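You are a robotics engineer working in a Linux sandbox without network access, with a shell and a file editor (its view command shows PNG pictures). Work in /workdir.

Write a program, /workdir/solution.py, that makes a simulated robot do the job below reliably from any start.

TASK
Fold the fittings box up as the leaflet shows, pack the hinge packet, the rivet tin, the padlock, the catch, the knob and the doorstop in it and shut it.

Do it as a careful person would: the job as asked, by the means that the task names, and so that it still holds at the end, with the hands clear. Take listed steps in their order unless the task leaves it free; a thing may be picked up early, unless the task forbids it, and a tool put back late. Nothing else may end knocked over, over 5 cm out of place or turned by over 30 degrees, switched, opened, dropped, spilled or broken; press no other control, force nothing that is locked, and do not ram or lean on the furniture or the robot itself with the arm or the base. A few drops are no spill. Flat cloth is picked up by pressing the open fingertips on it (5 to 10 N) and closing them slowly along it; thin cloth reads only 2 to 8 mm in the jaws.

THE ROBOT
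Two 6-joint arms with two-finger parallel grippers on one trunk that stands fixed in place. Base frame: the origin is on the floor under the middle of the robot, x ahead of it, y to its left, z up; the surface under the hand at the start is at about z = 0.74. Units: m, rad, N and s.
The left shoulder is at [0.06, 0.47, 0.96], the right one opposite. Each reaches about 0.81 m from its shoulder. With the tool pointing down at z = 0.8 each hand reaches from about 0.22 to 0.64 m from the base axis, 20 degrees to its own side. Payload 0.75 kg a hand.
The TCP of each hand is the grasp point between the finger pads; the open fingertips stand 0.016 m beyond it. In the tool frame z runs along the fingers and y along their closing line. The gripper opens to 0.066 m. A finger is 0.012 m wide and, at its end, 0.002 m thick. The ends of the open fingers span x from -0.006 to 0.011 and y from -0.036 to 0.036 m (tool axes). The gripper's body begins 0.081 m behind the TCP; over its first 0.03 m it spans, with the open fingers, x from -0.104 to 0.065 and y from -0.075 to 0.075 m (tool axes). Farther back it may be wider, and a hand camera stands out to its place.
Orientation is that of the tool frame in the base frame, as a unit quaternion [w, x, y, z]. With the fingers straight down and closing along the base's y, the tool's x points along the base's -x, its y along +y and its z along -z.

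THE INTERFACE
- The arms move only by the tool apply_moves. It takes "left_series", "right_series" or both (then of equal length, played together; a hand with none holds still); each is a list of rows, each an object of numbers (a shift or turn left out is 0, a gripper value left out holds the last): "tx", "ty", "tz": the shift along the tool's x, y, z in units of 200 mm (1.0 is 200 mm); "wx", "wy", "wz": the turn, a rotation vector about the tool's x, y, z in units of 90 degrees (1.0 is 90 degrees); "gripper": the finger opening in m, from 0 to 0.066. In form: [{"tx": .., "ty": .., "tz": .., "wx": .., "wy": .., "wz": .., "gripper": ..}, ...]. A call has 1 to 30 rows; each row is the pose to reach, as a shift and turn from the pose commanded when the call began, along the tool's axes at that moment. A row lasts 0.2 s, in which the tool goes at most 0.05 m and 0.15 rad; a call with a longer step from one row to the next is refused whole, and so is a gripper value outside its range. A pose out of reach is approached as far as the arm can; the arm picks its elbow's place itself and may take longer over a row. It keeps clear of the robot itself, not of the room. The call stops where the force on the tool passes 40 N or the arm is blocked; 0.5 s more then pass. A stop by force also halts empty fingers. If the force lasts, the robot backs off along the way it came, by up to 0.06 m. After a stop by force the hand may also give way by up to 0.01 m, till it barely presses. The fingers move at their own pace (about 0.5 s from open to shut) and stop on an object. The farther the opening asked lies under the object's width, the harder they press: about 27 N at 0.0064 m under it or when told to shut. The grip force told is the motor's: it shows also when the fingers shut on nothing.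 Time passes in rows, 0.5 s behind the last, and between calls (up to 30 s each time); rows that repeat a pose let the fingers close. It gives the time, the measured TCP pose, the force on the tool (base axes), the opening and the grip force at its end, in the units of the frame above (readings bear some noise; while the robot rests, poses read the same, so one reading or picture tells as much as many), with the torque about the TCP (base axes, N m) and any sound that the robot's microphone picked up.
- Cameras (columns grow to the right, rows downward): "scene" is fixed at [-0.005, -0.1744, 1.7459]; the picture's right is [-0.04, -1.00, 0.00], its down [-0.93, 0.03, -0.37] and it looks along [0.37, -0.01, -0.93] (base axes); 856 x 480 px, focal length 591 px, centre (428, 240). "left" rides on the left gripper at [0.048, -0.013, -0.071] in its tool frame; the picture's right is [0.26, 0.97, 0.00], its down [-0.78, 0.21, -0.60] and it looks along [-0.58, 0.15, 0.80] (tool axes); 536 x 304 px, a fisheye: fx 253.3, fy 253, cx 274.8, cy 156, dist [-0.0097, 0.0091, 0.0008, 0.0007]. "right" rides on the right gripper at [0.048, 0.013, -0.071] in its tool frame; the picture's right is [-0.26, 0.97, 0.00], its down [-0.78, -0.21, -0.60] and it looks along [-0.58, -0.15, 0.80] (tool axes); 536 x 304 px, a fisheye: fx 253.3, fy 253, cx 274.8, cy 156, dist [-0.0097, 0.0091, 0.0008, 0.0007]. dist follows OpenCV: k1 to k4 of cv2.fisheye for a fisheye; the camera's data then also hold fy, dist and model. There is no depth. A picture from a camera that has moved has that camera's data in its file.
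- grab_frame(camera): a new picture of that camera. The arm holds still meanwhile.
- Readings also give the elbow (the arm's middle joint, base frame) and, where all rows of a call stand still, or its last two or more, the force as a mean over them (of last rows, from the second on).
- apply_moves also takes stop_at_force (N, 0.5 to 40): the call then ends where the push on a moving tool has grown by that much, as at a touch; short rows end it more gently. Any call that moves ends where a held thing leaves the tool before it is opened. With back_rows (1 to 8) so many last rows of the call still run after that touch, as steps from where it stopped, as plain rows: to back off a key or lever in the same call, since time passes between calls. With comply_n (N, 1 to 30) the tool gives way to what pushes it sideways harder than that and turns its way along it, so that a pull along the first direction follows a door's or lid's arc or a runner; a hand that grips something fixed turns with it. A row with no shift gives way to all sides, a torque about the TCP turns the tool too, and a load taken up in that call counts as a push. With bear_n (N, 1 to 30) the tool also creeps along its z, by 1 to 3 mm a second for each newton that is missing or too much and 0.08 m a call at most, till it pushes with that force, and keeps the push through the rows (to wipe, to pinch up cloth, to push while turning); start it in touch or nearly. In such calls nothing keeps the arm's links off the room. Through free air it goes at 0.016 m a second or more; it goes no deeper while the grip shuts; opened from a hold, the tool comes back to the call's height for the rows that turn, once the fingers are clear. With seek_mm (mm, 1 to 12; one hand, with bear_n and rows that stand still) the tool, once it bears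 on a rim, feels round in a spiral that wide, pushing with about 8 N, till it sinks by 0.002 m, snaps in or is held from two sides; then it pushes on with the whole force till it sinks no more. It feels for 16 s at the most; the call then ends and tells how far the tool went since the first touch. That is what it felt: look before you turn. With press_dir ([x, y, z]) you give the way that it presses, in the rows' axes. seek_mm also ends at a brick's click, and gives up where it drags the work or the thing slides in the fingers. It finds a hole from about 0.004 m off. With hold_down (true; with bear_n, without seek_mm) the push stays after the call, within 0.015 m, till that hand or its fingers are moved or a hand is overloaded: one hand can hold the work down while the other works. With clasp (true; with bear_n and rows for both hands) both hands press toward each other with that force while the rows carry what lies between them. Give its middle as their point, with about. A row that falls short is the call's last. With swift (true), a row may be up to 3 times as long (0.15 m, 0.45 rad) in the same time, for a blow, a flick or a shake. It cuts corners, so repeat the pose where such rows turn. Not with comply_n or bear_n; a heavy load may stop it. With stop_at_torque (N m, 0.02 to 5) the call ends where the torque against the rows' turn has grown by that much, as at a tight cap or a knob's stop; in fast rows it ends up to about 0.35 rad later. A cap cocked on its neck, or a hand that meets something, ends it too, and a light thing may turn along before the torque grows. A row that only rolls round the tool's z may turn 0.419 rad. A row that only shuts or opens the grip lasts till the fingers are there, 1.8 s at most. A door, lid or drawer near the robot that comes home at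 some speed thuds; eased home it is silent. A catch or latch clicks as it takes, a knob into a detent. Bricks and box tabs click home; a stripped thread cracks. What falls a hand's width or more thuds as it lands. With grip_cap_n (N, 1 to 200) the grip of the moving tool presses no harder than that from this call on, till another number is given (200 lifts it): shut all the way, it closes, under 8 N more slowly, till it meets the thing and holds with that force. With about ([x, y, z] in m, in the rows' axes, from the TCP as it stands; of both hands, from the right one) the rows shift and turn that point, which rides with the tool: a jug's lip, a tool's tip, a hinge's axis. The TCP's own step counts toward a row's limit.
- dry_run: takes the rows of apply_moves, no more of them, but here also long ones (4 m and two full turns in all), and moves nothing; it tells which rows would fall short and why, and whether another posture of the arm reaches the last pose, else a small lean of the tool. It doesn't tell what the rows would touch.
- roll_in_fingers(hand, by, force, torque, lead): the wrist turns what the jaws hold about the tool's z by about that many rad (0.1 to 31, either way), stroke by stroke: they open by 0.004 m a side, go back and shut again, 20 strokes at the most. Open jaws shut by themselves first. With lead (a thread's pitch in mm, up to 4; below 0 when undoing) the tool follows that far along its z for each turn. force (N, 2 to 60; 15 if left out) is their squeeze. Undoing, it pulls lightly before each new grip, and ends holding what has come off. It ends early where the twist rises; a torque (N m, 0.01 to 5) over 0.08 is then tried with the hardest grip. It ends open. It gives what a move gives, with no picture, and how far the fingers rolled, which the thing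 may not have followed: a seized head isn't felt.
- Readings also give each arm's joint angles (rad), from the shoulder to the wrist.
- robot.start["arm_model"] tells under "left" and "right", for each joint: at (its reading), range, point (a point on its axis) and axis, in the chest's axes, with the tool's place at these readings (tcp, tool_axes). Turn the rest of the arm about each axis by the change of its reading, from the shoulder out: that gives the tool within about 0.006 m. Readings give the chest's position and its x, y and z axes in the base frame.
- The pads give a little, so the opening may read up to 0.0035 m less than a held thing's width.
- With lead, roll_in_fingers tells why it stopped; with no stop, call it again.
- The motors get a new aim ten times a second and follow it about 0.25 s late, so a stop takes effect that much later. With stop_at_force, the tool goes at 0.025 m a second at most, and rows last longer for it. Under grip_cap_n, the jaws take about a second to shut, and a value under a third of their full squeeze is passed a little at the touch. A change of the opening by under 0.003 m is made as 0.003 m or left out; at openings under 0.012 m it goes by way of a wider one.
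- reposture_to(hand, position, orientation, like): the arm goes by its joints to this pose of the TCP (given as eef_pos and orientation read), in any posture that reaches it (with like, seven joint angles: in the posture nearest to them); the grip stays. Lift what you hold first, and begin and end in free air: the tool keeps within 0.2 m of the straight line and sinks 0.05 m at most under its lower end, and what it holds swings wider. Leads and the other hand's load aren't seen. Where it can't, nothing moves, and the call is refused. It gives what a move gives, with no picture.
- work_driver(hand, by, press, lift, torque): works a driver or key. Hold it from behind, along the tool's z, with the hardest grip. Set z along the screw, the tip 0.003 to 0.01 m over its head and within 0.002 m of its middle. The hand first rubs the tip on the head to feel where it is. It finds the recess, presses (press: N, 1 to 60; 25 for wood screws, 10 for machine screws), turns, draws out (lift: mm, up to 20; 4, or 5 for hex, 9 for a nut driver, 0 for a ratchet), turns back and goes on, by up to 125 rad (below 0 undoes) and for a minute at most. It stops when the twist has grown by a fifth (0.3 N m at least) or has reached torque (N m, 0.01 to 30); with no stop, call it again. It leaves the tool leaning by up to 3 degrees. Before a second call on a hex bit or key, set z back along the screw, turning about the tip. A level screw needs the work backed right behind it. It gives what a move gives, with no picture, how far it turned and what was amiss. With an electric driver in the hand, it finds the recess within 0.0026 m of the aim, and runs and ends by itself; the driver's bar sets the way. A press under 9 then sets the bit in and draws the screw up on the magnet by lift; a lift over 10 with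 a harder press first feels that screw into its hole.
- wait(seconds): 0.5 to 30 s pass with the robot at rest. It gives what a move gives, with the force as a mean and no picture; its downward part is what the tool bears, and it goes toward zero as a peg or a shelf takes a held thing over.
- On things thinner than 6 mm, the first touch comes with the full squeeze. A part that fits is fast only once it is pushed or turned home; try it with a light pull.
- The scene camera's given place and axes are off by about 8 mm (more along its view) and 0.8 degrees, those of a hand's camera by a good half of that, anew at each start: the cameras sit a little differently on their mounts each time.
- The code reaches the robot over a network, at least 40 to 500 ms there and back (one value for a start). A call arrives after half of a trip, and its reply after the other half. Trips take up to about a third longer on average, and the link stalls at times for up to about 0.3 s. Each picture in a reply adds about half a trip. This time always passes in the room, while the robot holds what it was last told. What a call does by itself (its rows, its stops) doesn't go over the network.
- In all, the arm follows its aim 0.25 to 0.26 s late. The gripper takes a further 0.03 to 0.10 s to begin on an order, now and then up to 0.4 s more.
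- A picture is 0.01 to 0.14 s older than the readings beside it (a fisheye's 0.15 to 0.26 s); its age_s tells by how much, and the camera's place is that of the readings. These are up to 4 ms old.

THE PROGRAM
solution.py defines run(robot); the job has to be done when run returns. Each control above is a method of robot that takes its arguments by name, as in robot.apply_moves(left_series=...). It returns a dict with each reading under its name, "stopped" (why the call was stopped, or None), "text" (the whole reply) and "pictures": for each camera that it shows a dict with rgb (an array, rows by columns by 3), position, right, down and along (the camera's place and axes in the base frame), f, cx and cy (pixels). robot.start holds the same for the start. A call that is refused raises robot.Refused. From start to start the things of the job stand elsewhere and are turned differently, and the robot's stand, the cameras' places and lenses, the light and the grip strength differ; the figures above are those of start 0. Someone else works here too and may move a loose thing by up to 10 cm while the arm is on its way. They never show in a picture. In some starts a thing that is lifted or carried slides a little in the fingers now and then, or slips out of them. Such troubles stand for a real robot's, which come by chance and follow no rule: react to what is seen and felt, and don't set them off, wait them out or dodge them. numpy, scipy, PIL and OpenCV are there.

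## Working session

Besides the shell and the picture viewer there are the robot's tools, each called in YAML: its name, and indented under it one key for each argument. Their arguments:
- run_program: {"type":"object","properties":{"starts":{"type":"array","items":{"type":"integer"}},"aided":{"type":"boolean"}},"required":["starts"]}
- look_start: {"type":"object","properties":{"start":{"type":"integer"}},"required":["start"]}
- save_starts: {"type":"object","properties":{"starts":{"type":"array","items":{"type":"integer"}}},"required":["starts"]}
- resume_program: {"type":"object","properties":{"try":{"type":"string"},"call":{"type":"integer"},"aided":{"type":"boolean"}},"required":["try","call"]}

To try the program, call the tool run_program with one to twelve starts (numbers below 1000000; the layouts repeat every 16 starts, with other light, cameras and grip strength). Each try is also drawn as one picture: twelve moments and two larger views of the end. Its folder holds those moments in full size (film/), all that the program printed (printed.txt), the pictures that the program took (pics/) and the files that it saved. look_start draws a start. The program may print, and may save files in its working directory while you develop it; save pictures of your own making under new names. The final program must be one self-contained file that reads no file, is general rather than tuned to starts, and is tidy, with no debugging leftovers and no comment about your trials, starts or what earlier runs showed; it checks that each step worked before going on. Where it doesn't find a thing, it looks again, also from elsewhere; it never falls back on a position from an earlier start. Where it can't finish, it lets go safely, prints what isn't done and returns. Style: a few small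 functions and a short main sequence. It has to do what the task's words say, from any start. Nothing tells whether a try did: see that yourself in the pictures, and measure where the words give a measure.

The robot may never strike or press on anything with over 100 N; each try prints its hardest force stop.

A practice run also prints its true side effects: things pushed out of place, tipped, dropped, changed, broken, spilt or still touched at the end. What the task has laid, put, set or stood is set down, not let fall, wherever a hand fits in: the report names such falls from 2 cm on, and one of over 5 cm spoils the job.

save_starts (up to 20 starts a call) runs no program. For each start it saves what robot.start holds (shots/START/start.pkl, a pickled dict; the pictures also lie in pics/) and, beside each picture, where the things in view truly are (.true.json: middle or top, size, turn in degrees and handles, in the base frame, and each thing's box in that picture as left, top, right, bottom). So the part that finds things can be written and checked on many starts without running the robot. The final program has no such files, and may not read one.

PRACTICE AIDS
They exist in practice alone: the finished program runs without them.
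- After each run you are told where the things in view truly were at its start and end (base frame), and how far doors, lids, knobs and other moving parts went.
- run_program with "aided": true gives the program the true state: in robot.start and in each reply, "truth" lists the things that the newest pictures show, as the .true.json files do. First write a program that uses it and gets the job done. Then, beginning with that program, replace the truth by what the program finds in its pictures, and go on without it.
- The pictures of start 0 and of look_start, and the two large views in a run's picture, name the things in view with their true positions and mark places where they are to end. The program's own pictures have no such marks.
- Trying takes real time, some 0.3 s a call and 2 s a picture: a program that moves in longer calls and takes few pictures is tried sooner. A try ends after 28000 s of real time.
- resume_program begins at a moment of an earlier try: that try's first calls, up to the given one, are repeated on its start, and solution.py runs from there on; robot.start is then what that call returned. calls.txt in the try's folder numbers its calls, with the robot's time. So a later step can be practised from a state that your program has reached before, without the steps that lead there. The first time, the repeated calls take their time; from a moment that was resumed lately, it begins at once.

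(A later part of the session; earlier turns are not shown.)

```bash
cd /workdir && cat src/d_arm.py src/f_rig.py
```

```text
# ---------------------------------------------------------------- the arms

OPEN = 66.0
TIP = vec(3.5, 0, 17.5)  # the middle of the fingertips in the tool's frame
UPPER_ARM, FOREARM, HAND, KINK = 305.94, 300.0, 199.7, 0.1974
FLANGE = vec((0, 0, 1), (0, 1, 0), (-1, 0, 0))
LIMITS = vec((-3.054, 3.054), (-1.815, 1.221), (0.035, 3.106), (-3.054, 3.054), (-1.832, 2.199), (-3.054, 3.054))
FRICTION = vec(3, 14, 8, 4, 4, 4) / 1000  # rad by which each joint lags behind its command
STIFFNESS = vec(73, 230, 250, 15, 37, 12) * 1000  # N mm per rad
LEVERS = vec(450, 450, 400, 150, 220, 90)  # mm that the hand sweeps per rad
SAG = vec(0, 34, 21, 0, 0, 0) / 1e6  # rad per mm of lever
FINGER_BALLS = vec((0, 1, 12, 7), (0, 4, 0, 9), (0, 8, -17, 14), (0, 12, -50, 26))
HAND_BALLS = vec((0, -55, -95, 26), (0, -20, -95, 28), (0, 20, -95, 28), (0, 55, -95, 26), (-78, 0, -100, 34),
                 (-45, 0, -105, 28), (50, 0, -80, 24), (0, 0, -135, 38), (0, 0, -170, 35))


class Goal(namedtuple('Goal', 'tip axes width push', defaults=(OPEN, np.zeros(3)))):
    """Where the fingertips are to be, how wide, and with what force they are to push there."""

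    def shifted(self, by):
        return Goal(self.tip + by, self.axes, self.width)

    def raised(self, by):
        return self.shifted(UP * by)

    def backed(self, by):
        return self.shifted(-self.axes[:, 2] * by)

    def eased(self):
        return self.raised(0)

    def opened(self, width):
        return self._replace(width=width)

    def pushing(self, force):
        return self._replace(push=self.push + force)


def at(box, p, axes, width=OPEN, finger=0, push=(0, 0, 0)):
    """The goal, given in the box's frame, that puts the lowest edge of the tips, or of one finger's, at a point."""
    axes = box.axes @ axes
    corner = vec(-4.5 * np.clip(8 * axes[2, 0], -1, 1), finger * width / 2, 0)
    return Goal(box.point(p) - axes @ corner, axes, width, box.axes @ vec(*push))


class Arm:
    """One arm: its kinematics, its calibration, and the commands that make up for its soft joints."""

    def __init__(self, name, start):
        self.name, self.side = name, 1 if name == 'left' else -1
        self.mirror, self.shoulder = np.diag([1., -self.side, 1]), vec(60, 470 * self.side, 960)
        self.offsets, self.sense = np.zeros((2, 6))
        self.cargo, self.holding = np.zeros((0, 4)), None
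        self.park = Goal(vec(300, 620 * self.side, 980), tool(-20 * self.side, 5))
        self.read(start)
        self.rest()
        self.command = self.told

    def read(self, reply):
        self.reading = vec(*reply[self.name + '_joint angles'])[[0, 1, 3, 4, 5, 6]]
        w, x, y, z = reply[self.name + '_orientation']
        self.width = float(np.clip(1000 * reply[self.name + '_grip_width'], 0, OPEN))
        self.told = 1000 * vec(*reply[self.name + '_eef_pos']), Rotation.from_quat([x, y, z, w]).as_matrix(), self.width
        self.joints = self.reading + self.offsets
        self.position, self.axes = self.correct(*self.told[:2], self.reading, self.offsets, np.zeros(6))
        self.tip = self.position + self.axes @ TIP

    def rest(self):
        """Makes the measured pose the goal."""
        self.goal, self.target = Goal(self.tip, self.axes, self.width), self.joints
        self.load, self.bias = np.zeros((2, 6))
        self.steady = False  # whether the commands keep to the same side of the joints' friction

    def rebase(self):
        """Makes the measured pose the goal but keeps up the push, so that no error of place adds to it."""
        self.goal, self.bias = Goal(self.tip, self.axes, *self.goal[2:]), np.zeros(6)
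        return self.goal

    def correct(self, position, axes, reading, offsets, mount):
        """The true pose of something on the hand, from the pose told and the errors of the joints and of its mount."""
        (p0, R0), (p1, R1) = self.forward(reading)[:2], self.forward(reading + offsets)[:2]
        return p1 + R1 @ (R0.T @ (position - p0) + mount[:3]), R1 @ R0.T @ axes @ rotation(mount[3:])

    def forward(self, q):
        """The tool's position and axes, and a point on each joint's axis and that axis."""
        turned = about(2, q[0])
        elbow = turned @ about(1, q[1] + KINK)[:, 2] * UPPER_ARM
        forearm = turned @ about(1, q[1] + q[2] - np.pi / 2)
        wrist, rolled = elbow + forearm[:, 0] * FOREARM, forearm @ about(0, q[3])
        axes = rolled @ about(1, q[4]) @ about(0, q[5]) @ FLANGE
        points = self.shoulder + vec(0 * elbow, 0 * elbow, elbow, wrist, wrist, wrist) @ self.mirror
        turns = vec(UP, turned[:, 1], turned[:, 1], forearm[:, 0], rolled[:, 1], axes[:, 2]) @ self.mirror * -self.side
        axes = self.mirror @ axes @ self.mirror
        return points[3] + axes[:, 2] * HAND, axes, points, turns

    def solve(self, goal):
        """The joint angles for a goal, and by how many mm it could be missed and still be reached with ease."""
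        wrist = self.mirror @ (goal.tip - goal.axes @ (TIP + UP * HAND) - self.shoulder)
        spare = UPPER_ARM + FOREARM - 2 - norm(wrist)
        span = norm(wrist) + min(spare, 0)
        heading = np.arctan2(wrist[1], wrist[0])
        pitch = np.arctan2(norm(wrist[:2]), wrist[2]) - KINK
        pitch -= np.arccos((UPPER_ARM ** 2 + span ** 2 - FOREARM ** 2) / (2 * UPPER_ARM * span))
        bend = np.pi + KINK - np.arccos((UPPER_ARM ** 2 + FOREARM ** 2 - span ** 2) / (2 * UPPER_ARM * FOREARM))
        L = (about(2, heading) @ about(1, pitch + bend - np.pi / 2)).T @ self.mirror @ goal.axes @ self.mirror @ FLANGE.T
        q = vec(heading, pitch, bend, np.arctan2(L[1, 0], -L[2, 0]), np.arccos(np.clip(L[0, 0], -1, 1)),
                np.arctan2(L[0, 1], L[0, 2]))
        read = q - self.offsets
        return q, min(spare, 300 * min((read - LIMITS[:, 0]).min() - 0.03, (LIMITS[:, 1] - read).min() - 0.03,
                                       read[4] - 0.15, 2.4 - abs(read[3])))

    def ease(self, *goals):
        return min(self.solve(goal)[1] for goal in goals)

    def row(self, q, width, push=np.zeros(3)):
        """The pose to command so that the joints come to q, and push, against their sag and friction."""
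        position, axes, points, turns = self.forward(q)
        lever = np.cross(turns, position + axes @ TIP - points)
        load = lever @ push / STIFFNESS
        if not self.steady:
            self.sense = np.clip(self.sense + (q - self.target + load - self.load) / 0.003, -1, 1)
        self.target, self.load = q, load
        sag = -np.cross(turns, position - points)[:, 2] * SAG
        return *self.forward(q - self.offsets - sag + FRICTION * self.sense + self.bias + load)[:2], width

    def series(self, rows):
        """Rows as the robot takes them: relative to the pose last commanded."""
        origin, turn, _ = self.command
        return [dict(zip(('tx', 'ty', 'tz', 'wx', 'wy', 'wz', 'gripper'), map(float, (
            *(position - origin) @ turn / 200, *rotation_vector(turn.T @ axes) * 2 / np.pi,
            np.clip(width, 0, OPEN) / 1000)))) for position, axes, width in rows]

    def balls(self, q=None, width=None, whole=False):
        """Balls (x, y, z, radius) that fill the hand, what it holds and the forearm, or the whole arm."""
        position, axes, points, _ = self.forward(self.joints if q is None else q)
        finger = FINGER_BALLS + (0, (self.width if width is None else width) / 2, 0, 0)
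        hand = np.vstack([finger, finger * (1, -1, 1, 1), HAND_BALLS, self.cargo])
        hand[:, :3] = position + hand[:, :3] @ axes.T
        links = [(*points[3] + (points[2] - points[3]) * t, 40) for t in (0, 0.2, 0.4, 0.6)]
        if whole:
            links += [(*points[2] + (end - points[2]) * t, 62) for end in points[[0, 3]] for t in (0, 0.2, 0.4)]
            links += [(*points[0] + (points[2] - points[0]) * t, 75) for t in (0, 0.2, 0.4)]
        return np.vstack([hand, links])


def gap(balls, others):
    return (norm(balls[:, None, :3] - others[:, :3], axis=2) - balls[:, None, 3] - others[:, 3]).min()


def headroom(balls):
    """How far balls are from the bench and from the robot's trunk."""
    trunk = np.hypot(np.maximum(balls[:, 0] - 180, 0), np.maximum(balls[:, 2] - 870, 0))
    return np.minimum(trunk, balls[:, 2] - BENCH) - balls[:, 3]


# ---------------------------------------------------------------- moving

def between(a, b, t):
    """The pose that lies a part t of the way from pose a to pose b."""
    return a[0] + (b[0] - a[0]) * t, a[1] @ rotation(rotation_vector(a[1].T @ b[1]) * t)


def strides(a, b, step, turn):
    """How many steps of some length and turn lie between two poses."""
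    return max(norm(b[0] - a[0]) / step, norm(rotation_vector(a[1].T @ b[1])) / turn)


def paced(rows):
    """Each arm's rows, with more put in wherever a step would be longer than the robot allows."""
    result = {arm: [arm.command] for arm in rows}
    for moment in zip(*rows.values()):
        legs = [(series, series[-1], row) for series, row in zip(result.values(), moment)]
        count = 1 + int(max(strides(a, b, 48, 0.145) for _, a, b in legs))
        for series, a, b in legs:
            series += [(*between(a, b, (k + 1) / count), b[2]) for k in range(count)]
    return {arm: series[1:] for arm, series in result.items()}


class Rig:
    """Moves the two arms."""

    def __init__(self, robot):
        self.robot, self.reply, self.clicks = robot, robot.start, 0
        self.left, self.right = self.arms = Arm('left', robot.start), Arm('right', robot.start)

    def other(self, arm):
        return self.right if arm is self.left else self.left

    def call(self, control, **arguments):
        try:
            reply = getattr(self.robot, control)(**arguments)
        except self.robot.Refused as refusal:
            raise Failed(f'a call was refused: {refusal}')
        self.clicks += ''.join(re.findall('heard.*', reply['text'])).count('click')
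        if 'time_s' in reply:
            self.reply = reply
            for arm in self.arms:
                arm.read(reply)
        return reply

    def wait(self, seconds):
        self.call('wait', seconds=seconds)

    def anchor(self, arm):
        """Sends the last command as an absolute pose, since the rows only ever tell the way on from it."""
        x, y, z, w = Rotation.from_matrix(arm.command[1]).as_quat().tolist()
        self.call('reposture_to', hand=arm.name, position=(arm.command[0] / 1000).tolist(), orientation=[w, x, y, z],
                  like=self.reply[arm.name + '_joint angles'])

    def play(self, rows, **options):
        """Sends rows for one arm or both, 30 at a time."""
        while any(rows.values()):
            rows = paced(rows)
            reply = self.call('apply_moves', **options, **{
                arm.name + '_series': arm.series(series[:30]) for arm, series in rows.items()})
            ended = re.search(r'(?:stopped in|out of reach.*?) row (\d+)', reply['text'])
            done, count = int(ended.group(1)) if ended else 30, max(map(len, rows.values()))
            for arm, series in rows.items():
                arm.command = series[:done][-1]
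            if 'now the measured one' in reply['text']:
                rows = {arm: rows.get(arm, [arm.command] * count) for arm in self.arms}
                for arm in self.arms:
                    arm.command = arm.told
            if 'left the tool' in (reply['stopped'] or '') and not any(len(arm.cargo) for arm in self.arms):
                done = max(done - 1, 1)  # it was only card that slid out of a pinch
            elif reply['stopped'] or ended:
                for arm in self.arms:
                    arm.rest()
                raise Failed(reply['stopped'] or 'a pose was out of reach')
            rows = {arm: series[done:] for arm, series in rows.items()}

    def move(self, arm, *goals, also=(), step=25, turn=0.11, hold=0, **options):
        """Moves in straight lines through the goals, and the other arm in step with it through its own."""
        paths = {arm: goals, self.other(arm): also} if also else {arm: goals}
        rows = {mover: [] for mover in paths}
        for k in range(len(goals)):
            legs = {mover: (mover.goal, path[min(k, len(path) - 1)]) for mover, path in paths.items()}
            count = max(max(strides(a, b, step, turn), norm(b.push - a.push) / 6, 1) for a, b in legs.values())
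            for mover, (a, b) in legs.items():
                for t in np.linspace(0, 1, int(count + 1.99))[1:]:
                    q = mover.solve(Goal(*between(a, b, t)))[0]
                    rows[mover].append(mover.row(q, b.width, a.push + (b.push - a.push) * t))
                mover.goal = b
        self.play({mover: series + series[-1:] * hold for mover, series in rows.items()}, **options)

    def grip(self, arm, width, rows=4, **options):
        self.move(arm, arm.goal.opened(width), hold=rows - 1, **options)

    def settle(self, arm, tolerance=1.5):
        """Corrects the command, by a few newtons at most, until the fingertips have got to their goal."""
        limit = 6 * LEVERS / STIFFNESS
        for _ in range(3):
            if norm(arm.tip - arm.goal.tip) < tolerance:
                return
            error = np.where(abs(arm.target - arm.joints) > 0.0015, arm.target - arm.joints, 0)
            arm.bias = np.clip(arm.bias + error * np.where(np.sign(error) * arm.sense > 0.5, 1, 0.5), -limit, limit)
            arm.sense = np.where(error, np.sign(error), arm.sense)
            self.move(arm, arm.goal)

    def route(self, arm, goal, obstacles):
        """Joint angles to pass on the way to a goal: the shortest of some raised and widened ways that is clear."""
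        tree, others = cKDTree(obstacles), self.other(arm).balls(whole=True)

        def clearance(q, width):
            balls = arm.balls(q, width)
            room = min((tree.query(balls[:, :3])[0] - balls[:, 3]).min(), headroom(balls).min())
            return min(room, gap(balls, others) - 8), balls[0, :3]

        def via(end, height, shift=(0, 0)):
            tip = vec(*end.tip[:2] + vec(*shift) * (1, arm.side), max(end.tip[2], BENCH + height))
            return np.clip(arm.solve(end._replace(tip=tip))[0], *(LIMITS + (0.12, -0.12)).T + arm.offsets)

        def danger(way):
            worst = 0
            for k, (a, b) in enumerate(zip(way, way[1:])):
                for t in np.linspace(0, 1, int(abs(b - a) @ LEVERS / 30) + 2)[1:]:
                    clear, place = clearance(a + (b - a) * t, goal.width if k else arm.goal.width)
                    worst = max(worst, min(20, *(c - 3 + 0.2 * norm(place - p) for c, p in ends)) - clear)
            return worst

        first, last = arm.target, arm.solve(goal)[0]
        ends = clearance(first, arm.goal.width), clearance(last, goal.width)
        ways = [[first, first, last]] + [
            [first, via(arm.goal, height), via(arm.goal, height, shift), via(goal, height, shift), via(goal, height), last]
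            for height in (70, 110, 160, 220, 290) for shift in ((0, 0), (-50, 0), (0, 90), (-50, 180))]
        tried = []
        for way in sorted(ways, key=lambda way: (abs(np.diff(way, axis=0)) @ LEVERS).sum()):
            tried.append((danger(way), way))
            if not tried[-1][0]:
                break
        worst, way = min(tried, key=lambda pair: pair[0])
        dbg(route=(arm.name, len(tried), worst, [round(c) for c, _ in ends]))
        if worst > 25:
            raise Failed('no way is clear')
        return way

    def swing(self, arm, way, goal):
        """Moves by the joints along a way to a goal."""
        rows, arm.bias = [], np.zeros(6)
        for k, (a, b) in enumerate(zip(way, way[1:])):
            poses = [arm.forward(q)[:2] for q in np.linspace(a, b, 9)]
            pace = max(strides(*leg, 35, 0.125) for leg in zip(poses, poses[1:]))
            if pace > 0.005 or k == len(way) - 2:
                steps = np.linspace(a, b, int(max(8 * pace, abs(b - a).max() / 0.2)) + 2)[1:]
                rows += [arm.row(q, goal.width if k else arm.goal.width) for q in (*steps, b)]
        arm.goal = goal
        self.play({arm: rows})
```

```bash
cd /workdir && cat src/g_job.py src/j_lid.py src/k_main.py
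```

```text
# ---------------------------------------------------------------- looking

Sighting = namedtuple('Sighting', 'arm reading told seen weight round')
ERRORS = np.r_[np.tile(np.repeat((0.05, 0.05, 6, 0.008), 3), 2), np.repeat((8, 0.014), 3)]
WIDE = (34, 24, 16, 10, 6, 4, 2.5, 1.5, 1)
ANY_ANGLE = range(1, 112, 9)
WALLS = ('far side', 'near side', 'far front ear', 'near front ear', 'front', 'top', 'inner')


class Job(Rig):
    """The robot, and what it knows of its own errors, the box, the fittings and the room."""

    def __init__(self, robot):
        super().__init__(robot)
        self.box, self.room, self.places, self.stowed = Box(0, 0), None, {}, set()
        self.solids, self.locked = np.zeros((1, 3)), False
        self.unsure = {}  # the hinges being worked on, and the angles that a mishap may leave them at
        self.errors, self.sightings, self.rounds = np.zeros(30), [], []

    def camera(self, arm, reading, told, errors):
        """The true pose of an arm's camera, or of the scene camera."""
        if arm is None:
            return told[0] + errors[24:27], told[1] @ rotation(errors[27:30])
        return arm.correct(*told, reading, *errors[12 * self.arms.index(arm):][:12].reshape(2, 6))

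    def view(self, arm=None):
        """A new picture from an arm's camera, or from the scene camera."""
        name = arm.name if arm else 'scene'
        view = View(self.call('grab_frame', camera=name)['pictures'][name])
        view.position, view.axes = self.camera(arm, arm and arm.reading, view.told, self.errors)
        if arm and arm.holding:
            view.doubt = 2, 0.02
        elif not self.sightings:
            view.doubt = 8, 0.014
        for each in self.arms:
            if each is arm:
                view.hide_fingers(arm.position, arm.axes, arm.width)
            else:
                view.hide_balls(each.balls(whole=True))
        return view

    def sight(self, arm=None):
        """Notes where a camera sees itself over the flat blank, and calibrates anew."""
        view = self.view(arm)
        view.doubt = 8, 0.05 if arm else 0.014
        fit = best(fit_box(self.box, [view], 0.01, scales=WIDE[k:]) for k in range(4))
        dbg(sight=(arm, view, fit))
        if fit.share < 0.36:
            return False
        error = fit.cameras[0]
        seen = self.box.local(view.position + error[:3]), self.box.axes.T @ view.axes @ rotation(error[3:])
        spread = fit.spread[3:, 3:] + np.diag(np.repeat((0.7, 0.003 if arm else 0.0005), 3) ** 2)
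        weight = np.linalg.inv(np.linalg.cholesky(spread))
        self.sightings.append(Sighting(arm, arm and arm.reading, view.told, seen, weight, len(self.rounds) - 1))
        self.calibrate()
        return True

    def calibrate(self):
        """Finds the errors, and the blank's place in each round, that agree best with all sightings."""
        def misfit(x):
            misses = [x[:30] / ERRORS]
            for s in self.sightings:
                position, axes = self.camera(s.arm, s.reading, s.told, x)
                box = Box(*x[30 + 3 * s.round:][:3])
                miss = s.weight @ np.r_[position - box.point(s.seen[0]), rotation_vector(s.seen[1].T @ box.axes.T @ axes)]
                misses.append(miss / (1 + miss @ miss / 50) ** 0.35)
            return np.concatenate(misses)
        scale = np.r_[ERRORS, np.tile((8, 8, 1), len(self.rounds))]
        x = least_squares(misfit, np.concatenate([self.errors, *self.rounds]), x_scale=scale, max_nfev=6).x
        dbg(misfit=misfit(x))
        self.errors, self.rounds = x[:30], list(x[30:].reshape(-1, 3))
        self.box.place = self.rounds[-1].copy()
        for arm, offsets in zip(self.arms, x[:24].reshape(2, 12)[:, :6]):
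            arm.target, arm.offsets = arm.target + offsets - arm.offsets, offsets
            arm.read(self.reply)
            position, axes = arm.forward(arm.target)[:2]
            arm.goal = arm.goal._replace(tip=position + axes @ TIP, axes=axes)

    def loose(self, doubt):
        """The hinges that may have moved since they were last seen."""
        return {name: doubt for name, angle in self.box.angles.items() if angle and not (self.locked and name in WALLS)}

    def look(self, *arms, scan=(), shift=4, views=()):
        """Fits the box anew to the hands' pictures. scan names the hinges to measure, and the angles to try."""
        views = [*views, *map(self.view, arms)]
        guesses, free = self.box.variants(dict(scan)), dict.fromkeys(hinges_of(scan), 7)
        loose = {**self.loose(3), **free}
        if len(guesses) > 3:
            rough = [fit_box(guess, views, shift, free, scales=(6, 2.5)) for guess in guesses]
            guesses = [fit.box for fit in sorted(rough, key=lambda fit: -fit.score)[:3]]
        fit = best(fit_box(guess, views, shift, loose, scales=(6, 3, 1.5, 1)) for guess in guesses)
        if fit.share < 0.33 or shift > 4:
            fit = best([fit, *(fit_box(fit.box, views, 12, loose, scales=WIDE[k:]) for k in range(4))])
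        dbg(look=(arms, scan, fit))
        if fit.share < 0.2:
            raise Failed('the box is not where it was expected')
        self.box = Box(*fit.box.place, {**self.box.angles, **{name: fit.box.angle(name) for name in free}})

    def packed(self, name):
        """Whether a fitting has been set down in the box, or has slipped out of the fingers into it."""
        place = self.box.local(self.places.get(name, np.zeros(4))[:3])
        return name in self.stowed or self.locked and (abs(place[:2]) < (92, 68)).all()

    def obstacles(self, but=None):
        """Points on everything that the arms must keep clear of."""
        fittings = [placed(footprint(name), place) for name, place in self.places.items() if name != but]
        return np.vstack([self.box.surface(), self.solids, *fittings])

    def travel(self, arm, goal):
        """Takes an arm to a goal through free air. The other one makes room unless it is holding the box."""
        if goal is not arm.park and not self.other(arm).holding:
            self.park(self.other(arm))
        if arm.ease(goal) < -3:
            raise Failed('a pose is out of reach')
        self.swing(arm, self.route(arm, goal, self.obstacles()), goal)

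    def park(self, *arms):
        for arm in arms or self.arms:
            if norm(arm.goal.tip - arm.park.tip) > 60:
                self.travel(arm, arm.park)


# ---------------------------------------------------------------- getting ready

def survey(job):
    """Finds the box, the room and the loose fittings in a picture of the whole bench."""
    job.park()
    for arm in job.arms:
        job.anchor(arm)
    view, loose = job.view(), job.loose(6)
    fit = best([search_box(view, job.box, loose), fit_box(job.box, [view], 6, loose)])
    for key, angles in job.unsure.items():
        free = dict.fromkeys(hinges_of([key]), 7)
        other = best(fit_box(guess, [view], 3, free, (4, 2, 1)) for guess in fit.box.variants({key: angles}))
        fit = best([fit, fit_box(other.box, [view], 6, loose)])
    if fit.share < 0.3:
        raise Failed('the box is not in sight')
    view.adjust(fit.cameras[0])
    job.box, job.room = fit.box, Room(view, fit.box)
    job.places = {name: place for name, place in job.places.items() if job.packed(name)}
    for name in FITTINGS.keys() - job.stowed:
        place, score = job.room.find(name, view)
        dbg(item=(name, place, score))
        if score > (0.6 if job.packed(name) else 0.4):
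            job.places[name] = place
    job.solids = job.room.solids(job.places)
    dbg(look=((), None, fit))


def viewpoint(job, arm, azimuth, lean, roll, target=None):
    """A free pose with this orientation from which the arm's camera looks at the box or a target, if there is one."""
    axes, solids = tool(azimuth * arm.side, lean) @ yawed(roll * arm.side), cKDTree(job.obstacles())
    for z, v, u in product((0, 50), (90, 0, 150, -90, -170), (0, -60, 60)):
        aim = job.box.point((u, v * arm.side - 50 * (arm is job.right), z)) if target is None else target + (u, 0, z)
        goal = Goal(aim - axes @ (-100, 0, 115), axes)
        q, ease = arm.solve(goal)
        balls = arm.balls(q)
        if ease > 20 and min((solids.query(balls[:, :3])[0] - balls[:, 3]).min(), headroom(balls).min()) > 40:
            return goal


def calibrate(job, orientations):
    """Calibrates both arms and the scene camera by looking at the flat blank from several sides."""
    survey(job)
    earlier = list(job.sightings)
    job.rounds.append(job.box.place.copy())
    try:
        job.sight()
        for arm in job.arms:
            for goal in filter(None, (viewpoint(job, arm, *orientation) for orientation in orientations)):
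                job.travel(arm, goal)
                job.sight(arm)
            if sum(sighting.arm is arm for sighting in job.sightings) < 2:
                raise Failed(f'the {arm.name} camera does not find the box')
        survey(job)
        if norm(job.box.place - job.rounds[-1]) > 6:
            raise Failed('the box has moved')
    except Failed:
        job.sightings = earlier
        job.rounds.pop()
        raise


def inspect(job):
    """Measures the hinges that were being worked on, from pictures taken all round."""
    views = [job.room.view]
    for arm, azimuth in product(job.arms, (-80, 0)):
        if goal := viewpoint(job, arm, azimuth, 10, 0):
            job.travel(arm, goal)
            views.append(job.view(arm))
    for key in [*job.unsure, *[*job.unsure][:-1]]:
        job.look(views=views, scan={key: [job.box.angle(key), *job.unsure[key]]})
# ---------------------------------------------------------------- the lid

LID = 'back', 'lid', 'flap'
LID_POSES = [*product(range(1, 92, 9), range(1, 60, 9), [62]), *((87, a, 175 - a) for a in (74, 81, 88, 95))]


def lid_goal(box, back, lid=0, reach=118, off=0, force=0):
    """The fingertips on the lid's outer face at some reach from its hinge; under a low lid, the fingers at its edge."""
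    angles, axes = {'back': back, 'lid': lid}, tool(90, 45)
    p, panel = box.on('lid', (0, -125 - reach, -SKIN - off), angles)
    if back < 45:
        p = np.maximum(box.on('lid', (0, -264.8, -SKIN), angles)[0] + axes @ (5 + off, 0, 140 - reach), (-99, -999, 8))
    else:
        p -= 4.5 * axes[:, 0] * np.clip(8 * axes[:, 0] @ panel[:, 2], -1, 1)
    return Goal(box.point(p), box.axes @ axes, 40, box.axes @ panel[:, 2] * force)


def slope(box):
    return box.angle('back') + 0.73 * box.angle('lid')


def turned_over(box):
    """How far the lid has turned from lying flat on the bench: 180 when the box is shut."""
    return box.angle('back') + box.angle('lid')


def lift_lid(job):
    """Lifts the lid by its flap, so that it stays far enough off the bench for the fingers to get under it."""
    def goal(back, lid, flap, width, reach=22):
        p, _ = job.box.on('flap', (0, -263.3 - reach, 0), {'back': back, 'lid': lid, 'flap': flap})
        return at(job.box, p, FLAP.axes(90 - back - lid - flap), width)

    arm = job.right
    hold(job, job.left, ON_FRONT_WALL)
    job.travel(arm, goal(*job.box.angle(LID), 35, 60))
    job.settle(arm, 2)
    job.look(arm, scan={'flap': ()})
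    job.move(arm, goal(*job.box.angle(LID), 35))
    job.grip(arm, 0)
    job.move(arm, *(goal(*angles, 0) for angles in np.linspace(job.box.angle(LID), (55, 12, 50), 7)), step=20)
    job.wait(4)
    dbg(state='lifted')
    job.move(arm, goal(25, 5, 60, 0))
    job.grip(arm, 35, 3)
    job.move(arm, goal(25, 5, 60, 35, 70))
    job.look(*job.arms, scan={'back': range(1, 38, 6), 'lid': (1, 8, 15, 22)})
    if job.box.angle('back') < 8:
        raise Failed('the back wall is caught under an ear')


def raise_lid(job):
    """Gets the right hand's fingers under the lid and pushes the back wall upright."""
    job.unsure = {LID: LID_POSES}
    for _ in range(2):
        if job.box.angle('back') < 15:
            lift_lid(job)
    hold(job, job.left, ON_FRONT_WALL)
    job.travel(job.right, lid_goal(job.box, slope(job.box), reach=160, off=10))
    job.settle(job.right, 2)
    job.move(job.right, lid_goal(job.box, slope(job.box), off=10), step=8)
    job.move(job.right, *(lid_goal(job.box, a, force=0.7) for a in np.linspace(slope(job.box), 92, 12)), step=20)
    dbg(state='raised')


def crease_back(job):
    """Stands the back wall up and keeps it there a while. It then leans back far enough for the packing."""
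    raise_lid(job)
    job.wait(4)
    job.move(job.right, *(lid_goal(job.box, a) for a in (80, 65, 50, 40)), lid_goal(job.box, 33, reach=170), step=20)
    job.look(*job.arms, scan={'back': range(3, 58, 6), 'lid': (1, 10, 20)})
    let_go(job)
    if job.box.angle('back') < 26:
        raise Failed('the back wall does not stay up')


def tip_lid(job):
    """Tips the raised lid over the box until the flap hangs over the front wall, and leaves the right hand on it."""
    def tip(*angles):
        job.move(job.right, *(lid_goal(job.box, 90, a, force=1.5) for a in angles), step=15)

    tip(10, 20, 30, 38, 46)
    job.right.holding = True
    let_go(job, job.left)
    job.move(job.left, at(job.box, (0, 125, 100), tool(-90, 45), 40))
    tip(54, 63)
    job.settle(job.right, 2)
    job.look(job.left, scan={LID: [(*pair, flap) for pair in ((90, 58), (90, 63), (84, 68)) for flap in (45, 62)]})
    if abs(turned_over(job.box) - 152) > 10:
        raise Failed('the lid has not tipped over')


def tuck_flap(job):
    """Backs the box with one hand while the other guides the flap in behind the front wall."""
    def goal(angles, reach=26, off=0, force=0, down=0):
        p, axes = job.box.on('flap', (0, -263.3 - reach, -SKIN - off), dict(zip(LID, angles)))
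        return at(job.box, p, FRONT.axes(45), 31, FRONT.finger, axes[:, 2] * force - UP * down)

    def behind(v, z=39, force=0):
        return at(job.box, (0, v, z), tool(90, 45), push=(0, force, 0))

    (left, right), now = job.arms, vec(*job.box.angle(LID))
    job.travel(left, goal(now, 50, 35))
    job.move(left, goal(now, off=12))
    job.settle(left, 2)
    job.move(left, goal(now + (0, 2, 3), force=1), step=5)
    dbg(state='touched')
    job.move(right, lid_goal(job.box, *now[:2], off=15), behind(-100, 70), behind(-95))
    job.move(right, behind(-82, force=2), step=5)
    job.settle(right, 2)
    dbg(state='backed')
    job.move(left, *(goal((90, 64, a), force=1 + 3 * ramp(a, 60, 100)) for a in np.linspace(now[2] + 10, 118, 5)), step=8)
    dbg(state='118')
    job.move(left, goal((90, 70, 118), force=4, down=1.5), goal((90, 78, 116), force=4, down=1.5), step=6)
    dbg(state='78')
    job.move(left, at(job.box, (0, 75, 60), FRONT.axes(45), 31, FRONT.finger), step=5)
    job.move(left, at(job.box, (0, 120, 110), FRONT.axes(45), 31), also=[behind(-82)], step=10)
    job.look(left, scan={LID: [pose for pose in LID_POSES if pose[0] > 60 and pose[1] > 30]})
    if turned_over(job.box) < 155:
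        raise Failed('the flap has not gone in')


def press_lid(job):
    """Presses the lid home near its front edge."""
    def goal(z, force=0):
        return at(job.box, (0, 52, z), FRONT.axes(20), 0, push=(0, 0, -force))

    job.travel(job.left, goal(110))
    job.move(job.left, goal(54, 4), goal(54, 12), step=8)
    job.wait(6)
    dbg(state='home')
    job.move(job.left, goal(110), step=10)
    job.box.angles.update(zip(LID, (88, 94, 85)))
# ---------------------------------------------------------------- the job

def stations(job):
    """Where the box is to lie for the side walls, the front wall, the lid's panels and the back wall."""
    edge = MAP[job.room.bench & (abs(MAP[..., 1]) < 10)][:, 0].min()
    return vec((np.clip(edge + 162, 400, 422), 75, 0), (390, 40, 0), (np.clip(edge + 150, 392, 410), 95, 0), (385, 5, 0))


def get_ready(job):
    calibrate(job, [(-60, 10, 0), (-20, 40, 90), (-130, 40, -90), (-30, 40, -90)])


def make_room(job):
    clear_way(job, stations(job))
    drag(job, stations(job)[0])
    calibrate(job, [(30, 40, -90), (0, 10, 0), (-100, 15, -45), (-80, 40, 90)])


def fold_sides(job):
    drag(job, stations(job)[0])
    for crease in SIDES:
        fold(job, job.left, ON_BASE, crease, 151, 6, 79)


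def fold_front_ears(job):
    drag(job, stations(job)[1])
    for name in ('near front ear', 'far front ear'):
        fold_ear(job, job.left, BEHIND_BASE, name, 133, 64)


def fold_front(job):
    drag(job, stations(job)[1])
    fold(job, job.left, BEHIND_BASE, FRONT, 97, 6, 38)
    if job.box.angle('top') < 30:
        prefold_wall(job)


def lock_front(job):
    roll_wall(job)
    job.locked = seat_tabs(job)
    if not job.locked:
        job.look(*job.arms, scan={'front': (40, 55, 90), 'top': (50, 70), 'inner': (10, 55, 105)})
        raise Failed('the tabs do not click')
    job.box.angles.update(dict.fromkeys(WALLS, 90), top=80, inner=100)


def fold_lid_panels(job):
    drag(job, stations(job)[2])
    for crease, u in zip(WINGS, (-30, 30)):
        fold(job, job.right, ON_LID[u], crease, 172, 1.5, 88)
    fold(job, job.right, BY_LID_HINGE, FLAP, 112, 3, 52)


def fold_back(job):
    drag(job, stations(job)[3])
    if job.box.angle('back') < 15:
        caught = job.box.angle('lid') > 6  # the lid has bent instead of the back wall
        for name in ('near back ear', 'far back ear'):
            fold_ear(job, job.right, ON_FRONT_WALL, name, 152 + 6 * caught, 86 + 4 * caught)
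    crease_back(job)


def pack_all(job):
    survey(job)
    for name in FITTINGS:
        if not job.packed(name):
            pack(job, name)


def shut(job):
    if turned_over(job.box) < 155:
        raise_lid(job)
        tip_lid(job)
        tuck_flap(job)
    press_lid(job)
    review(job)
    if turned_over(job.box) < 175:
        raise Failed('the lid does not stay shut')


STEPS = {'finding the box': get_ready, 'making room': make_room, 'the side walls': fold_sides,
         'the front ears': fold_front_ears, 'the front wall': fold_front, 'locking the front wall': lock_front,
         'the wings and the flap': fold_lid_panels, 'the back ears and the back wall': fold_back,
         'packing': pack_all, 'shutting the lid': shut}


def withdraw(job):
    """Lets go of the box and takes both hands out of the way."""
    for arm in job.arms:
        arm.holding = None
        arm.rest()
        if arm.tip[2] < BENCH + 120:
            job.grip(arm, min(arm.width + 15, OPEN), grip_cap_n=200)
            job.move(arm, arm.goal.backed(40), arm.goal.backed(40).raised(30), step=15)
    job.park()


def review(job):
    """Lets go and looks at everything anew."""
    withdraw(job)
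    survey(job)
    if job.unsure:
        inspect(job)


def attempt(job, step, recover=review, tries=6):
    """Does a step, and after a failure recovers and tries again. Tells whether it worked."""
    for k in range(tries):
        try:
            if k:
                recover(job)
            step(job)
            job.unsure = {}
            return True
        except (Failed, ValueError, cv2.error) as trouble:
            print('Trouble:', trouble)
            dbg(failed=trouble)
    return False


def run(robot):
    job, left = Job(robot), list(STEPS)
    while left and attempt(job, STEPS[left[0]]):
        left.pop(0)
    attempt(job, withdraw, withdraw)
    print('Not done: ' + ', '.join(left) if left else 'The box is folded, packed and shut.')
```

```bash
cd /workdir && cat src/i_fold.py
```

```text
# ---------------------------------------------------------------- holding and dragging the box

class Hold(namedtuple('Hold', 'spot azimuth lean width push', defaults=(90, 45, 40, (0, 0, -19)))):
    """How a hand presses on the box. At azimuth 90 its fingers lean toward the other arm."""

    def goal(self, box, arm):
        return at(box, self.spot, tool(-self.azimuth * arm.side, self.lean), self.width)


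ON_BASE = Hold((0, -5, 3))
BEHIND_BASE = Hold((0, -55, 3), width=OPEN)
ON_LID = {u: Hold((u, -178, 3)) for u in (-30, 30)}
BY_LID_HINGE = Hold((0, -163, 3))
ON_FRONT_WALL = Hold((0, 69, 55), push=(0, -3, -15))


def let_go(job, *arms):
    """Takes the hands off the box."""
    arms = [arm for arm in arms or job.arms if arm.holding]
    for arm in arms:
        arm.holding, arm.steady = None, False
    if arms:
        paths = [[arm.goal.eased(), arm.goal.raised(25)] for arm in arms]
        job.move(arms[0], *paths[0], also=paths[1] if paths[1:] else ())


def press(job, arm, how, firmly=False):
    """Sets a hand's fingertips on the box."""
    job.travel(arm, how.goal(job.box, arm).raised(35))
    job.look(arm)
    goal = how.goal(job.box, arm)
    job.move(arm, goal.raised(6))
    job.settle(arm, 3)
    job.move(arm, goal, goal.pushing(job.box.axes @ how.push * 0.75), step=3)
    arm.holding, arm.steady, arm.sense = how, firmly, arm.sense * (not firmly)
    job.move(arm, goal.pushing(job.box.axes @ how.push))


def hold(job, arm, how):
    """Holds the box down with one hand."""
    if arm.holding != how:
        let_go(job)
        press(job, arm, how, firmly=True)


def light_hold(job, arm, spots, place):
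    """The hold on one of some spots that has the most reach and room both where the box is and at another place."""
    def spare(how, box):
        q, ease = arm.solve(how.goal(box, arm))
        balls, card = arm.balls(q, how.width), box.surface()
        distances = cKDTree(np.vstack([job.solids, card[card[:, 2] > BENCH + 6]])).query(balls[:, :3])[0]
        return min(ease, (distances - balls[:, 3]).min(), headroom(balls)[balls[:, 3] > 30].min() - 20, 30)

    holds = [Hold((*spot, 3), azimuth, lean, 50, (0, 0, -8)) for spot in spots for azimuth in (90, 60, 120) for lean in (15, 30, 45)]
    return max(holds, key=lambda how: min(spare(how, job.box), spare(how, Box(*place, job.box.angles))))


def drag(job, place):
    """Slides the box over the bench to a place, with both hands pressed lightly on it."""
    def miss():
        return norm((job.box.place - place) * (1.2, 0.8, 3))

    def path(arm):
        start = arm.goal
        goals = [Goal(stage.point(job.box.local(start.tip)), stage.axes @ job.box.axes.T @ start.axes, *start[2:])
                 for stage in (Box(*p) for p in np.linspace(job.box.place, place, 5))]
        return [goal.pushing(3.6 * unit(goals[-1].tip - start.tip)) for goal in goals]

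    def finish(arm):
        end = arm.goal
        return [end._replace(tip=end.tip + (end.tip - arm.tip) * (1, 1, 0)), end.eased()]

    for tolerance in (10, 10, 13, 16):
        if miss() < tolerance:
            return
        let_go(job)
        front = [(0, 105), (-50, 155)] if job.box.angle('front') < 5 else [(0, 10), (0, -30)]
        for arm, spots in zip(job.arms, (front, [(0, -200), (-30, -230), (30, -230), (50, -165)])):
            press(job, arm, light_hold(job, arm, spots, place))
        job.move(job.left, *path(job.left), also=path(job.right), step=12, turn=0.05)
        dbg(state='dragged')
        job.move(job.left, *finish(job.left), also=finish(job.right))
        job.box = Box(*place, job.box.angles)
        let_go(job)
        job.look(*job.arms, shift=12)
    if miss() > 20:
        raise Failed('the box does not slide into place')


# ---------------------------------------------------------------- folding

def spring(length, angle, lever):
    """The force with which a hinge of some length resists being bent."""
    return 1.08 * length * np.radians(max(min(angle, 21), 0.45 * angle)) / lever


class Crease:
    """A panel that lies flat, and the poses in which one fingertip bends it up from behind its free edge."""

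    def __init__(self, name, point, reach, length, azimuth, lean, force, scoop=7):
        self.name, self.point, self.reach, self.length = name, vec(*point, SKIN), reach, length
        self.axis, self.upright = vec(*PANELS[name].axis, 0), tool(azimuth, lean)
        self.outward, self.force, self.scoop = np.cross(UP, self.axis), force, scoop
        self.finger = np.sign(self.upright[:, 1] @ self.outward)

    def axes(self, tilt):
        return rotation(-self.axis * np.radians(tilt)) @ self.upright

    def turned(self, angle):
        return rotation(self.axis * np.radians(angle))

    def goal(self, box, angle, beyond=0, depth=0, behind=1.5, inward=0, lift=0):
        """The finger at the panel's edge, or beyond it, or some depth down its back, pushing inward and lifting."""
        tilt, turn = np.interp(angle, (50, 100), (self.scoop, 25)), self.turned(angle)
        p = self.point + turn @ (self.outward * (self.reach + beyond) - UP * behind)
        p -= depth * self.turned(max(angle, 94 - tilt)) @ self.outward
        return at(box, vec(*p[:2], max(p[2], 0)), self.axes(tilt), OPEN - 36 * ramp(angle, 95, 135), self.finger,
                  turn @ (UP * lift - self.outward * inward))


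SIDES = Crease('far side', (96.4, 15), 51.4, 141, -90, 30, 10), Crease('near side', (-96.4, 15), 51.4, 141, -90, 12, 12)
WINGS = Crease('far wing', (92.3, -205), 43.2, 126, 90, 30, 10), Crease('near wing', (-92.3, -205), 43.2, 126, 90, 12, 12)
FRONT = Crease('front', (0, 74.1), 105.9, 195, 0, 8, 8, 18)
FLAP = Crease('flap', (0, -263.3), 42.8, 175, 0, 8, 13)


def pry(job, arm, crease, force):
    """Presses a fingertip against a flat panel's edge and lifts the panel by it, so that it stays off the bench."""
    def goal(angle, **options):
        return crease.goal(job.box, angle, **options)

    def braced(angle, share=1):
        return held.pushing(job.box.axes @ crease.outward * 0.55 * share * force * np.cos(np.radians(angle)))

    def lift(*angles):
        job.move(arm, *(goal(a, behind=1, inward=force, lift=spring(crease.length, a, crease.reach) + 2)
                        for a in angles), also=[braced(a) for a in angles], step=30, hold=6)

    held = job.other(arm).rebase()
    job.travel(arm, goal(0, beyond=5).raised(25))
    job.move(arm, goal(0, beyond=5).raised(7))
    job.settle(arm, 1)
    job.look(arm)
    job.box.angles[crease.name] = 1
    job.move(arm, goal(0, beyond=4).raised(3), goal(0, beyond=4, lift=-4), step=2)
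    arm.steady = True
    for share in (0.5, 0.8, 1):
        job.move(arm, goal(0, inward=share * force, lift=-4), also=[braced(0, share)], step=2)
        dbg(state=f'lean{share}')
        if share < 1:  # where the finger has got to tells best where the edge is
            job.box.place[:2] += (arm.tip - arm.goal.tip)[:2]
            held = held._replace(tip=job.other(arm).tip)
    arm.steady = False
    lift(4, 8, 12, 16, 20)
    dbg(state='20')
    lift(23, 26, 29, 32)
    dbg(state='pried')
    job.move(arm, goal(32), goal(32, beyond=15), also=[held])
    job.look(arm, scan={crease.name: range(1, 32, 6)})


def bend(job, arm, crease, end, dwell):
    """Bends a raised panel over to an angle and keeps it there a while, so that the card takes a set."""
    def pushed(a):
        lift = spring(crease.length, a, crease.reach - 14) * (1 - 0.4 * ramp(a, 90, 150)) + 6 * ramp(a, 150, 172)
        return crease.goal(job.box, a, depth=14, inward=150 / crease.reach * ramp(a, 80, 40), lift=lift)

    start = job.box.angle(crease.name)
    job.travel(arm, crease.goal(job.box, max(start - 12, 30), beyond=15))
    job.settle(arm, 2)
    job.move(arm, crease.goal(job.box, max(start - 12, min(start, 30)), beyond=6, depth=14), step=15)
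    job.move(arm, *map(pushed, np.linspace(start, end, int((end - start) / 10) + 2)), step=15)
    job.wait(dwell)
    dbg(state='bent')
    arm.bias, rest = np.zeros(6), 0.58 * end
    job.move(arm, *(crease.goal(job.box, a, depth=14) for a in np.linspace(end, rest - 18, 8)))
    job.move(arm, arm.goal.raised(35))
    if rest > 70:  # an upright panel is best seen from inside
        job.travel(arm, at(job.box, crease.point - 80 * crease.outward + UP * 85, crease.upright))
    ears = {name: (-5,) for name, panel in PANELS.items() if panel.parent == crease.name and 'ear' in name}
    job.look(*job.arms, scan={crease.name: (start, *rest + np.arange(-28, 15, 7)), **ears})


def fold(job, arm, how, crease, end, dwell, least):
    """Creases a panel, while the other hand holds the box, until it stands at some least angle by itself."""
    hold(job, job.other(arm), how)
    job.unsure, bends = {crease.name: ANY_ANGLE}, 0
    for tries in range(10):
        angle = job.box.angle(crease.name)
        if angle >= least - 4 * max(bends - 1, 0):
            return
        if crease.reach * np.radians(angle) < 7:
            pry(job, arm, crease, crease.force * (1 + 0.1 * (tries % 3)))
        else:
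            bend(job, arm, crease, min(end + 6 * bends, 172), dwell)
            bends += 1
    raise Failed(f'the {crease.name} does not stay up')


def ear_goal(box, name, angle, width=12, above=0, off=1.5, force=0):
    """The narrowly open fingers astride an ear's end, one of them against its outer face."""
    su, sv = (1 if 'far' in name else -1), (1 if 'front' in name else -1)
    p, axes = box.on(name, (su * (118.4 + above), sv * 119.7, -off), {name: angle})
    down, along, normal = -su * axes[:, 0], axes[:, 1], axes[:, 2]
    if su > 0:  # on the far side the hand leans away from the leaflet
        out = vec(0.7, -0.7 * sv, 0)
        down = unit(down + 0.22 * (out @ along) * along + 0.18 * max(out @ normal, 0) * normal)
    x = unit(sv * (along - down * (along @ down)))
    return Goal(box.point(p + normal * width / 2), box.axes @ vec(x, np.cross(down, x), down).T, width,
                box.axes @ normal * force)


def fold_ear(job, arm, how, name, end, least):
    """Swings an ear of a standing side wall in, until it stays at some least angle."""
    def goal(*arguments, **options):
        return ear_goal(job.box, name, *arguments, **options)

    hold(job, job.other(arm), how)
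    job.unsure = {name: ANY_ANGLE}
    for _ in range(3):
        start = job.box.angle(name)
        if start >= least:
            return
        job.travel(arm, goal(start, 30, above=45, off=15))
        job.settle(arm, 2)
        job.look(arm, scan={name: ()})
        start = job.box.angle(name)
        job.move(arm, goal(start, 30, off=15), goal(start, off=5))
        job.move(arm, *(goal(a, force=spring(60, a, 48)) for a in np.linspace(start, end, int((end - start) / 7.5) + 1)),
                 step=15, turn=0.14)
        job.wait(6)
        dbg(state='bent')
        arm.bias, rest = np.zeros(6), 0.58 * end
        job.move(arm, *map(goal, np.linspace(end, rest, 6)), goal(rest, 24, off=12), goal(rest, 24, above=60, off=12),
                 turn=0.14)
        job.look(*job.arms, scan={name: (start, *rest + np.arange(-28, 15, 7))})
        end += 5
    if job.box.angle(name) < least - 2:
        raise Failed(f'the {name} does not stay in')


def prefold_wall(job):
    """Takes the half raised front wall between the fingers and turns them, which bends its two upper hinges."""
    def goal(front, tilt, width=8, reach=48, off=2):
        p, _ = job.box.on('front', (0, 74.1 + reach, off), {'front': front})
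        return at(job.box, p, FRONT.axes(tilt), width, -FRONT.finger)

    arm, front = job.left, job.box.angle('front')
    hold(job, job.right, BEHIND_BASE)
    job.unsure = dict.fromkeys(('front', 'top', 'inner'), ANY_ANGLE)
    job.travel(arm, goal(front, 90 - front, 30, 125, 15))
    job.move(arm, goal(front, 90 - front, 30, off=15), goal(front, 90 - front, off=4))
    job.move(arm, *(goal(front + (20 - front) * t, 90 - front + (front - 123) * t) for t in np.linspace(0.2, 1, 5)))
    job.settle(arm, 2)
    job.wait(6)
    dbg(state='bent')
    arm.bias = np.zeros(6)
    job.move(arm, goal(30, -10), goal(40, 0), goal(40, 0, 30, off=10))
    job.move(arm, arm.goal.raised(80))
    job.look(*job.arms, scan={'front': (35, 49), 'top': (50,), 'inner': (3, 18, 33)})


def roll_wall(job):
    """Rolls the inner wall over the ears and down inside, while the other finger pushes the front wall upright."""
    def goal(front, roll, reach=38, off=0, astride=False):
        angles = {'front': front, 'top': min(roll, 90), 'inner': max(roll - 90, 0)}
        p, axes = job.box.on('inner', (0, 131.9 + reach, -SKIN - off), angles)
        tilt = 20 * ramp(roll, 160, 110)
        width = (77 + 33 / np.tan(np.radians(front)) - p[1]) / np.cos(np.radians(tilt)) if astride else OPEN
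        return at(job.box, (0, *p[1:]), FRONT.axes(tilt), min(width, OPEN), -FRONT.finger, 2 * axes[:, 2])

    arm, front, roll = job.left, job.box.angle('front'), job.box.angle('top') + job.box.angle('inner')
    hold(job, job.right, BEHIND_BASE)
    job.unsure = dict.fromkeys(('front', 'top', 'inner'), ANY_ANGLE)
    if roll < 90:
        job.travel(arm, goal(front, roll, 30, 20).raised(20))
        job.move(arm, goal(front, roll, 30, 20))
        job.settle(arm, 2)
        job.move(arm, *(goal(*way) for way in np.linspace((front, roll, 30), (70, 85, 38), 5)), step=15)
        dbg(state='85')
        job.move(arm, goal(72, 100), goal(75, 112), step=10)
    else:
        job.travel(arm, goal(front, min(roll, 150), astride=True).raised(60))
        job.settle(arm, 2)
        job.move(arm, goal(front, min(roll, 150), astride=True), step=10)
    roll = np.clip(roll, 112, 150)
    job.move(arm, *(goal(max(a, front), roll, astride=True) for a in (75, 82, 90)), step=5)
    dbg(state='112')
    job.move(arm, *(goal(90, max(a, roll), astride=True) for a in (120, 135, 150, 160)), step=10)
    dbg(state='160')


def seat_tabs(job):
    """Pinches the inner wall against the front wall and drags it down till its tabs click or it goes no further."""
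    def goal(z, width, push=0):
        return at(job.box, (0, max(76, 70 + width / 2) - width / 2, z), FRONT.axes(0), width, push=(0, 0, push))

    arm, clicks, slides = job.left, job.clicks, 0
    for _ in range(4):
        if job.clicks >= clicks + 2 or slides == 2 or arm.width > 38:
            break
        width = max(arm.width, 15) + 3
        job.grip(arm, width, 3, grip_cap_n=200)
        job.move(arm, goal(11, width), step=3)
        dbg(state='low')
        z = job.box.local(arm.tip)[2]
        job.move(arm, goal(z, width), goal(z, 12), goal(z, 0, 3), hold=8)
        dbg(state='pinched')
        if arm.width < 10.5:
            job.move(arm, goal(z, 0, -18), hold=2)
            job.move(arm, goal(z - 2, 0, -18), hold=15, grip_cap_n=10)
            slides += job.box.local(arm.tip)[2] < z - 4
            dbg(state='dragged')
    job.move(arm, goal(15, max(arm.width + 10, 30)), hold=3, grip_cap_n=200)
    job.move(arm, arm.goal.raised(90))
    return job.clicks >= clicks + 2 or slides == 2
```

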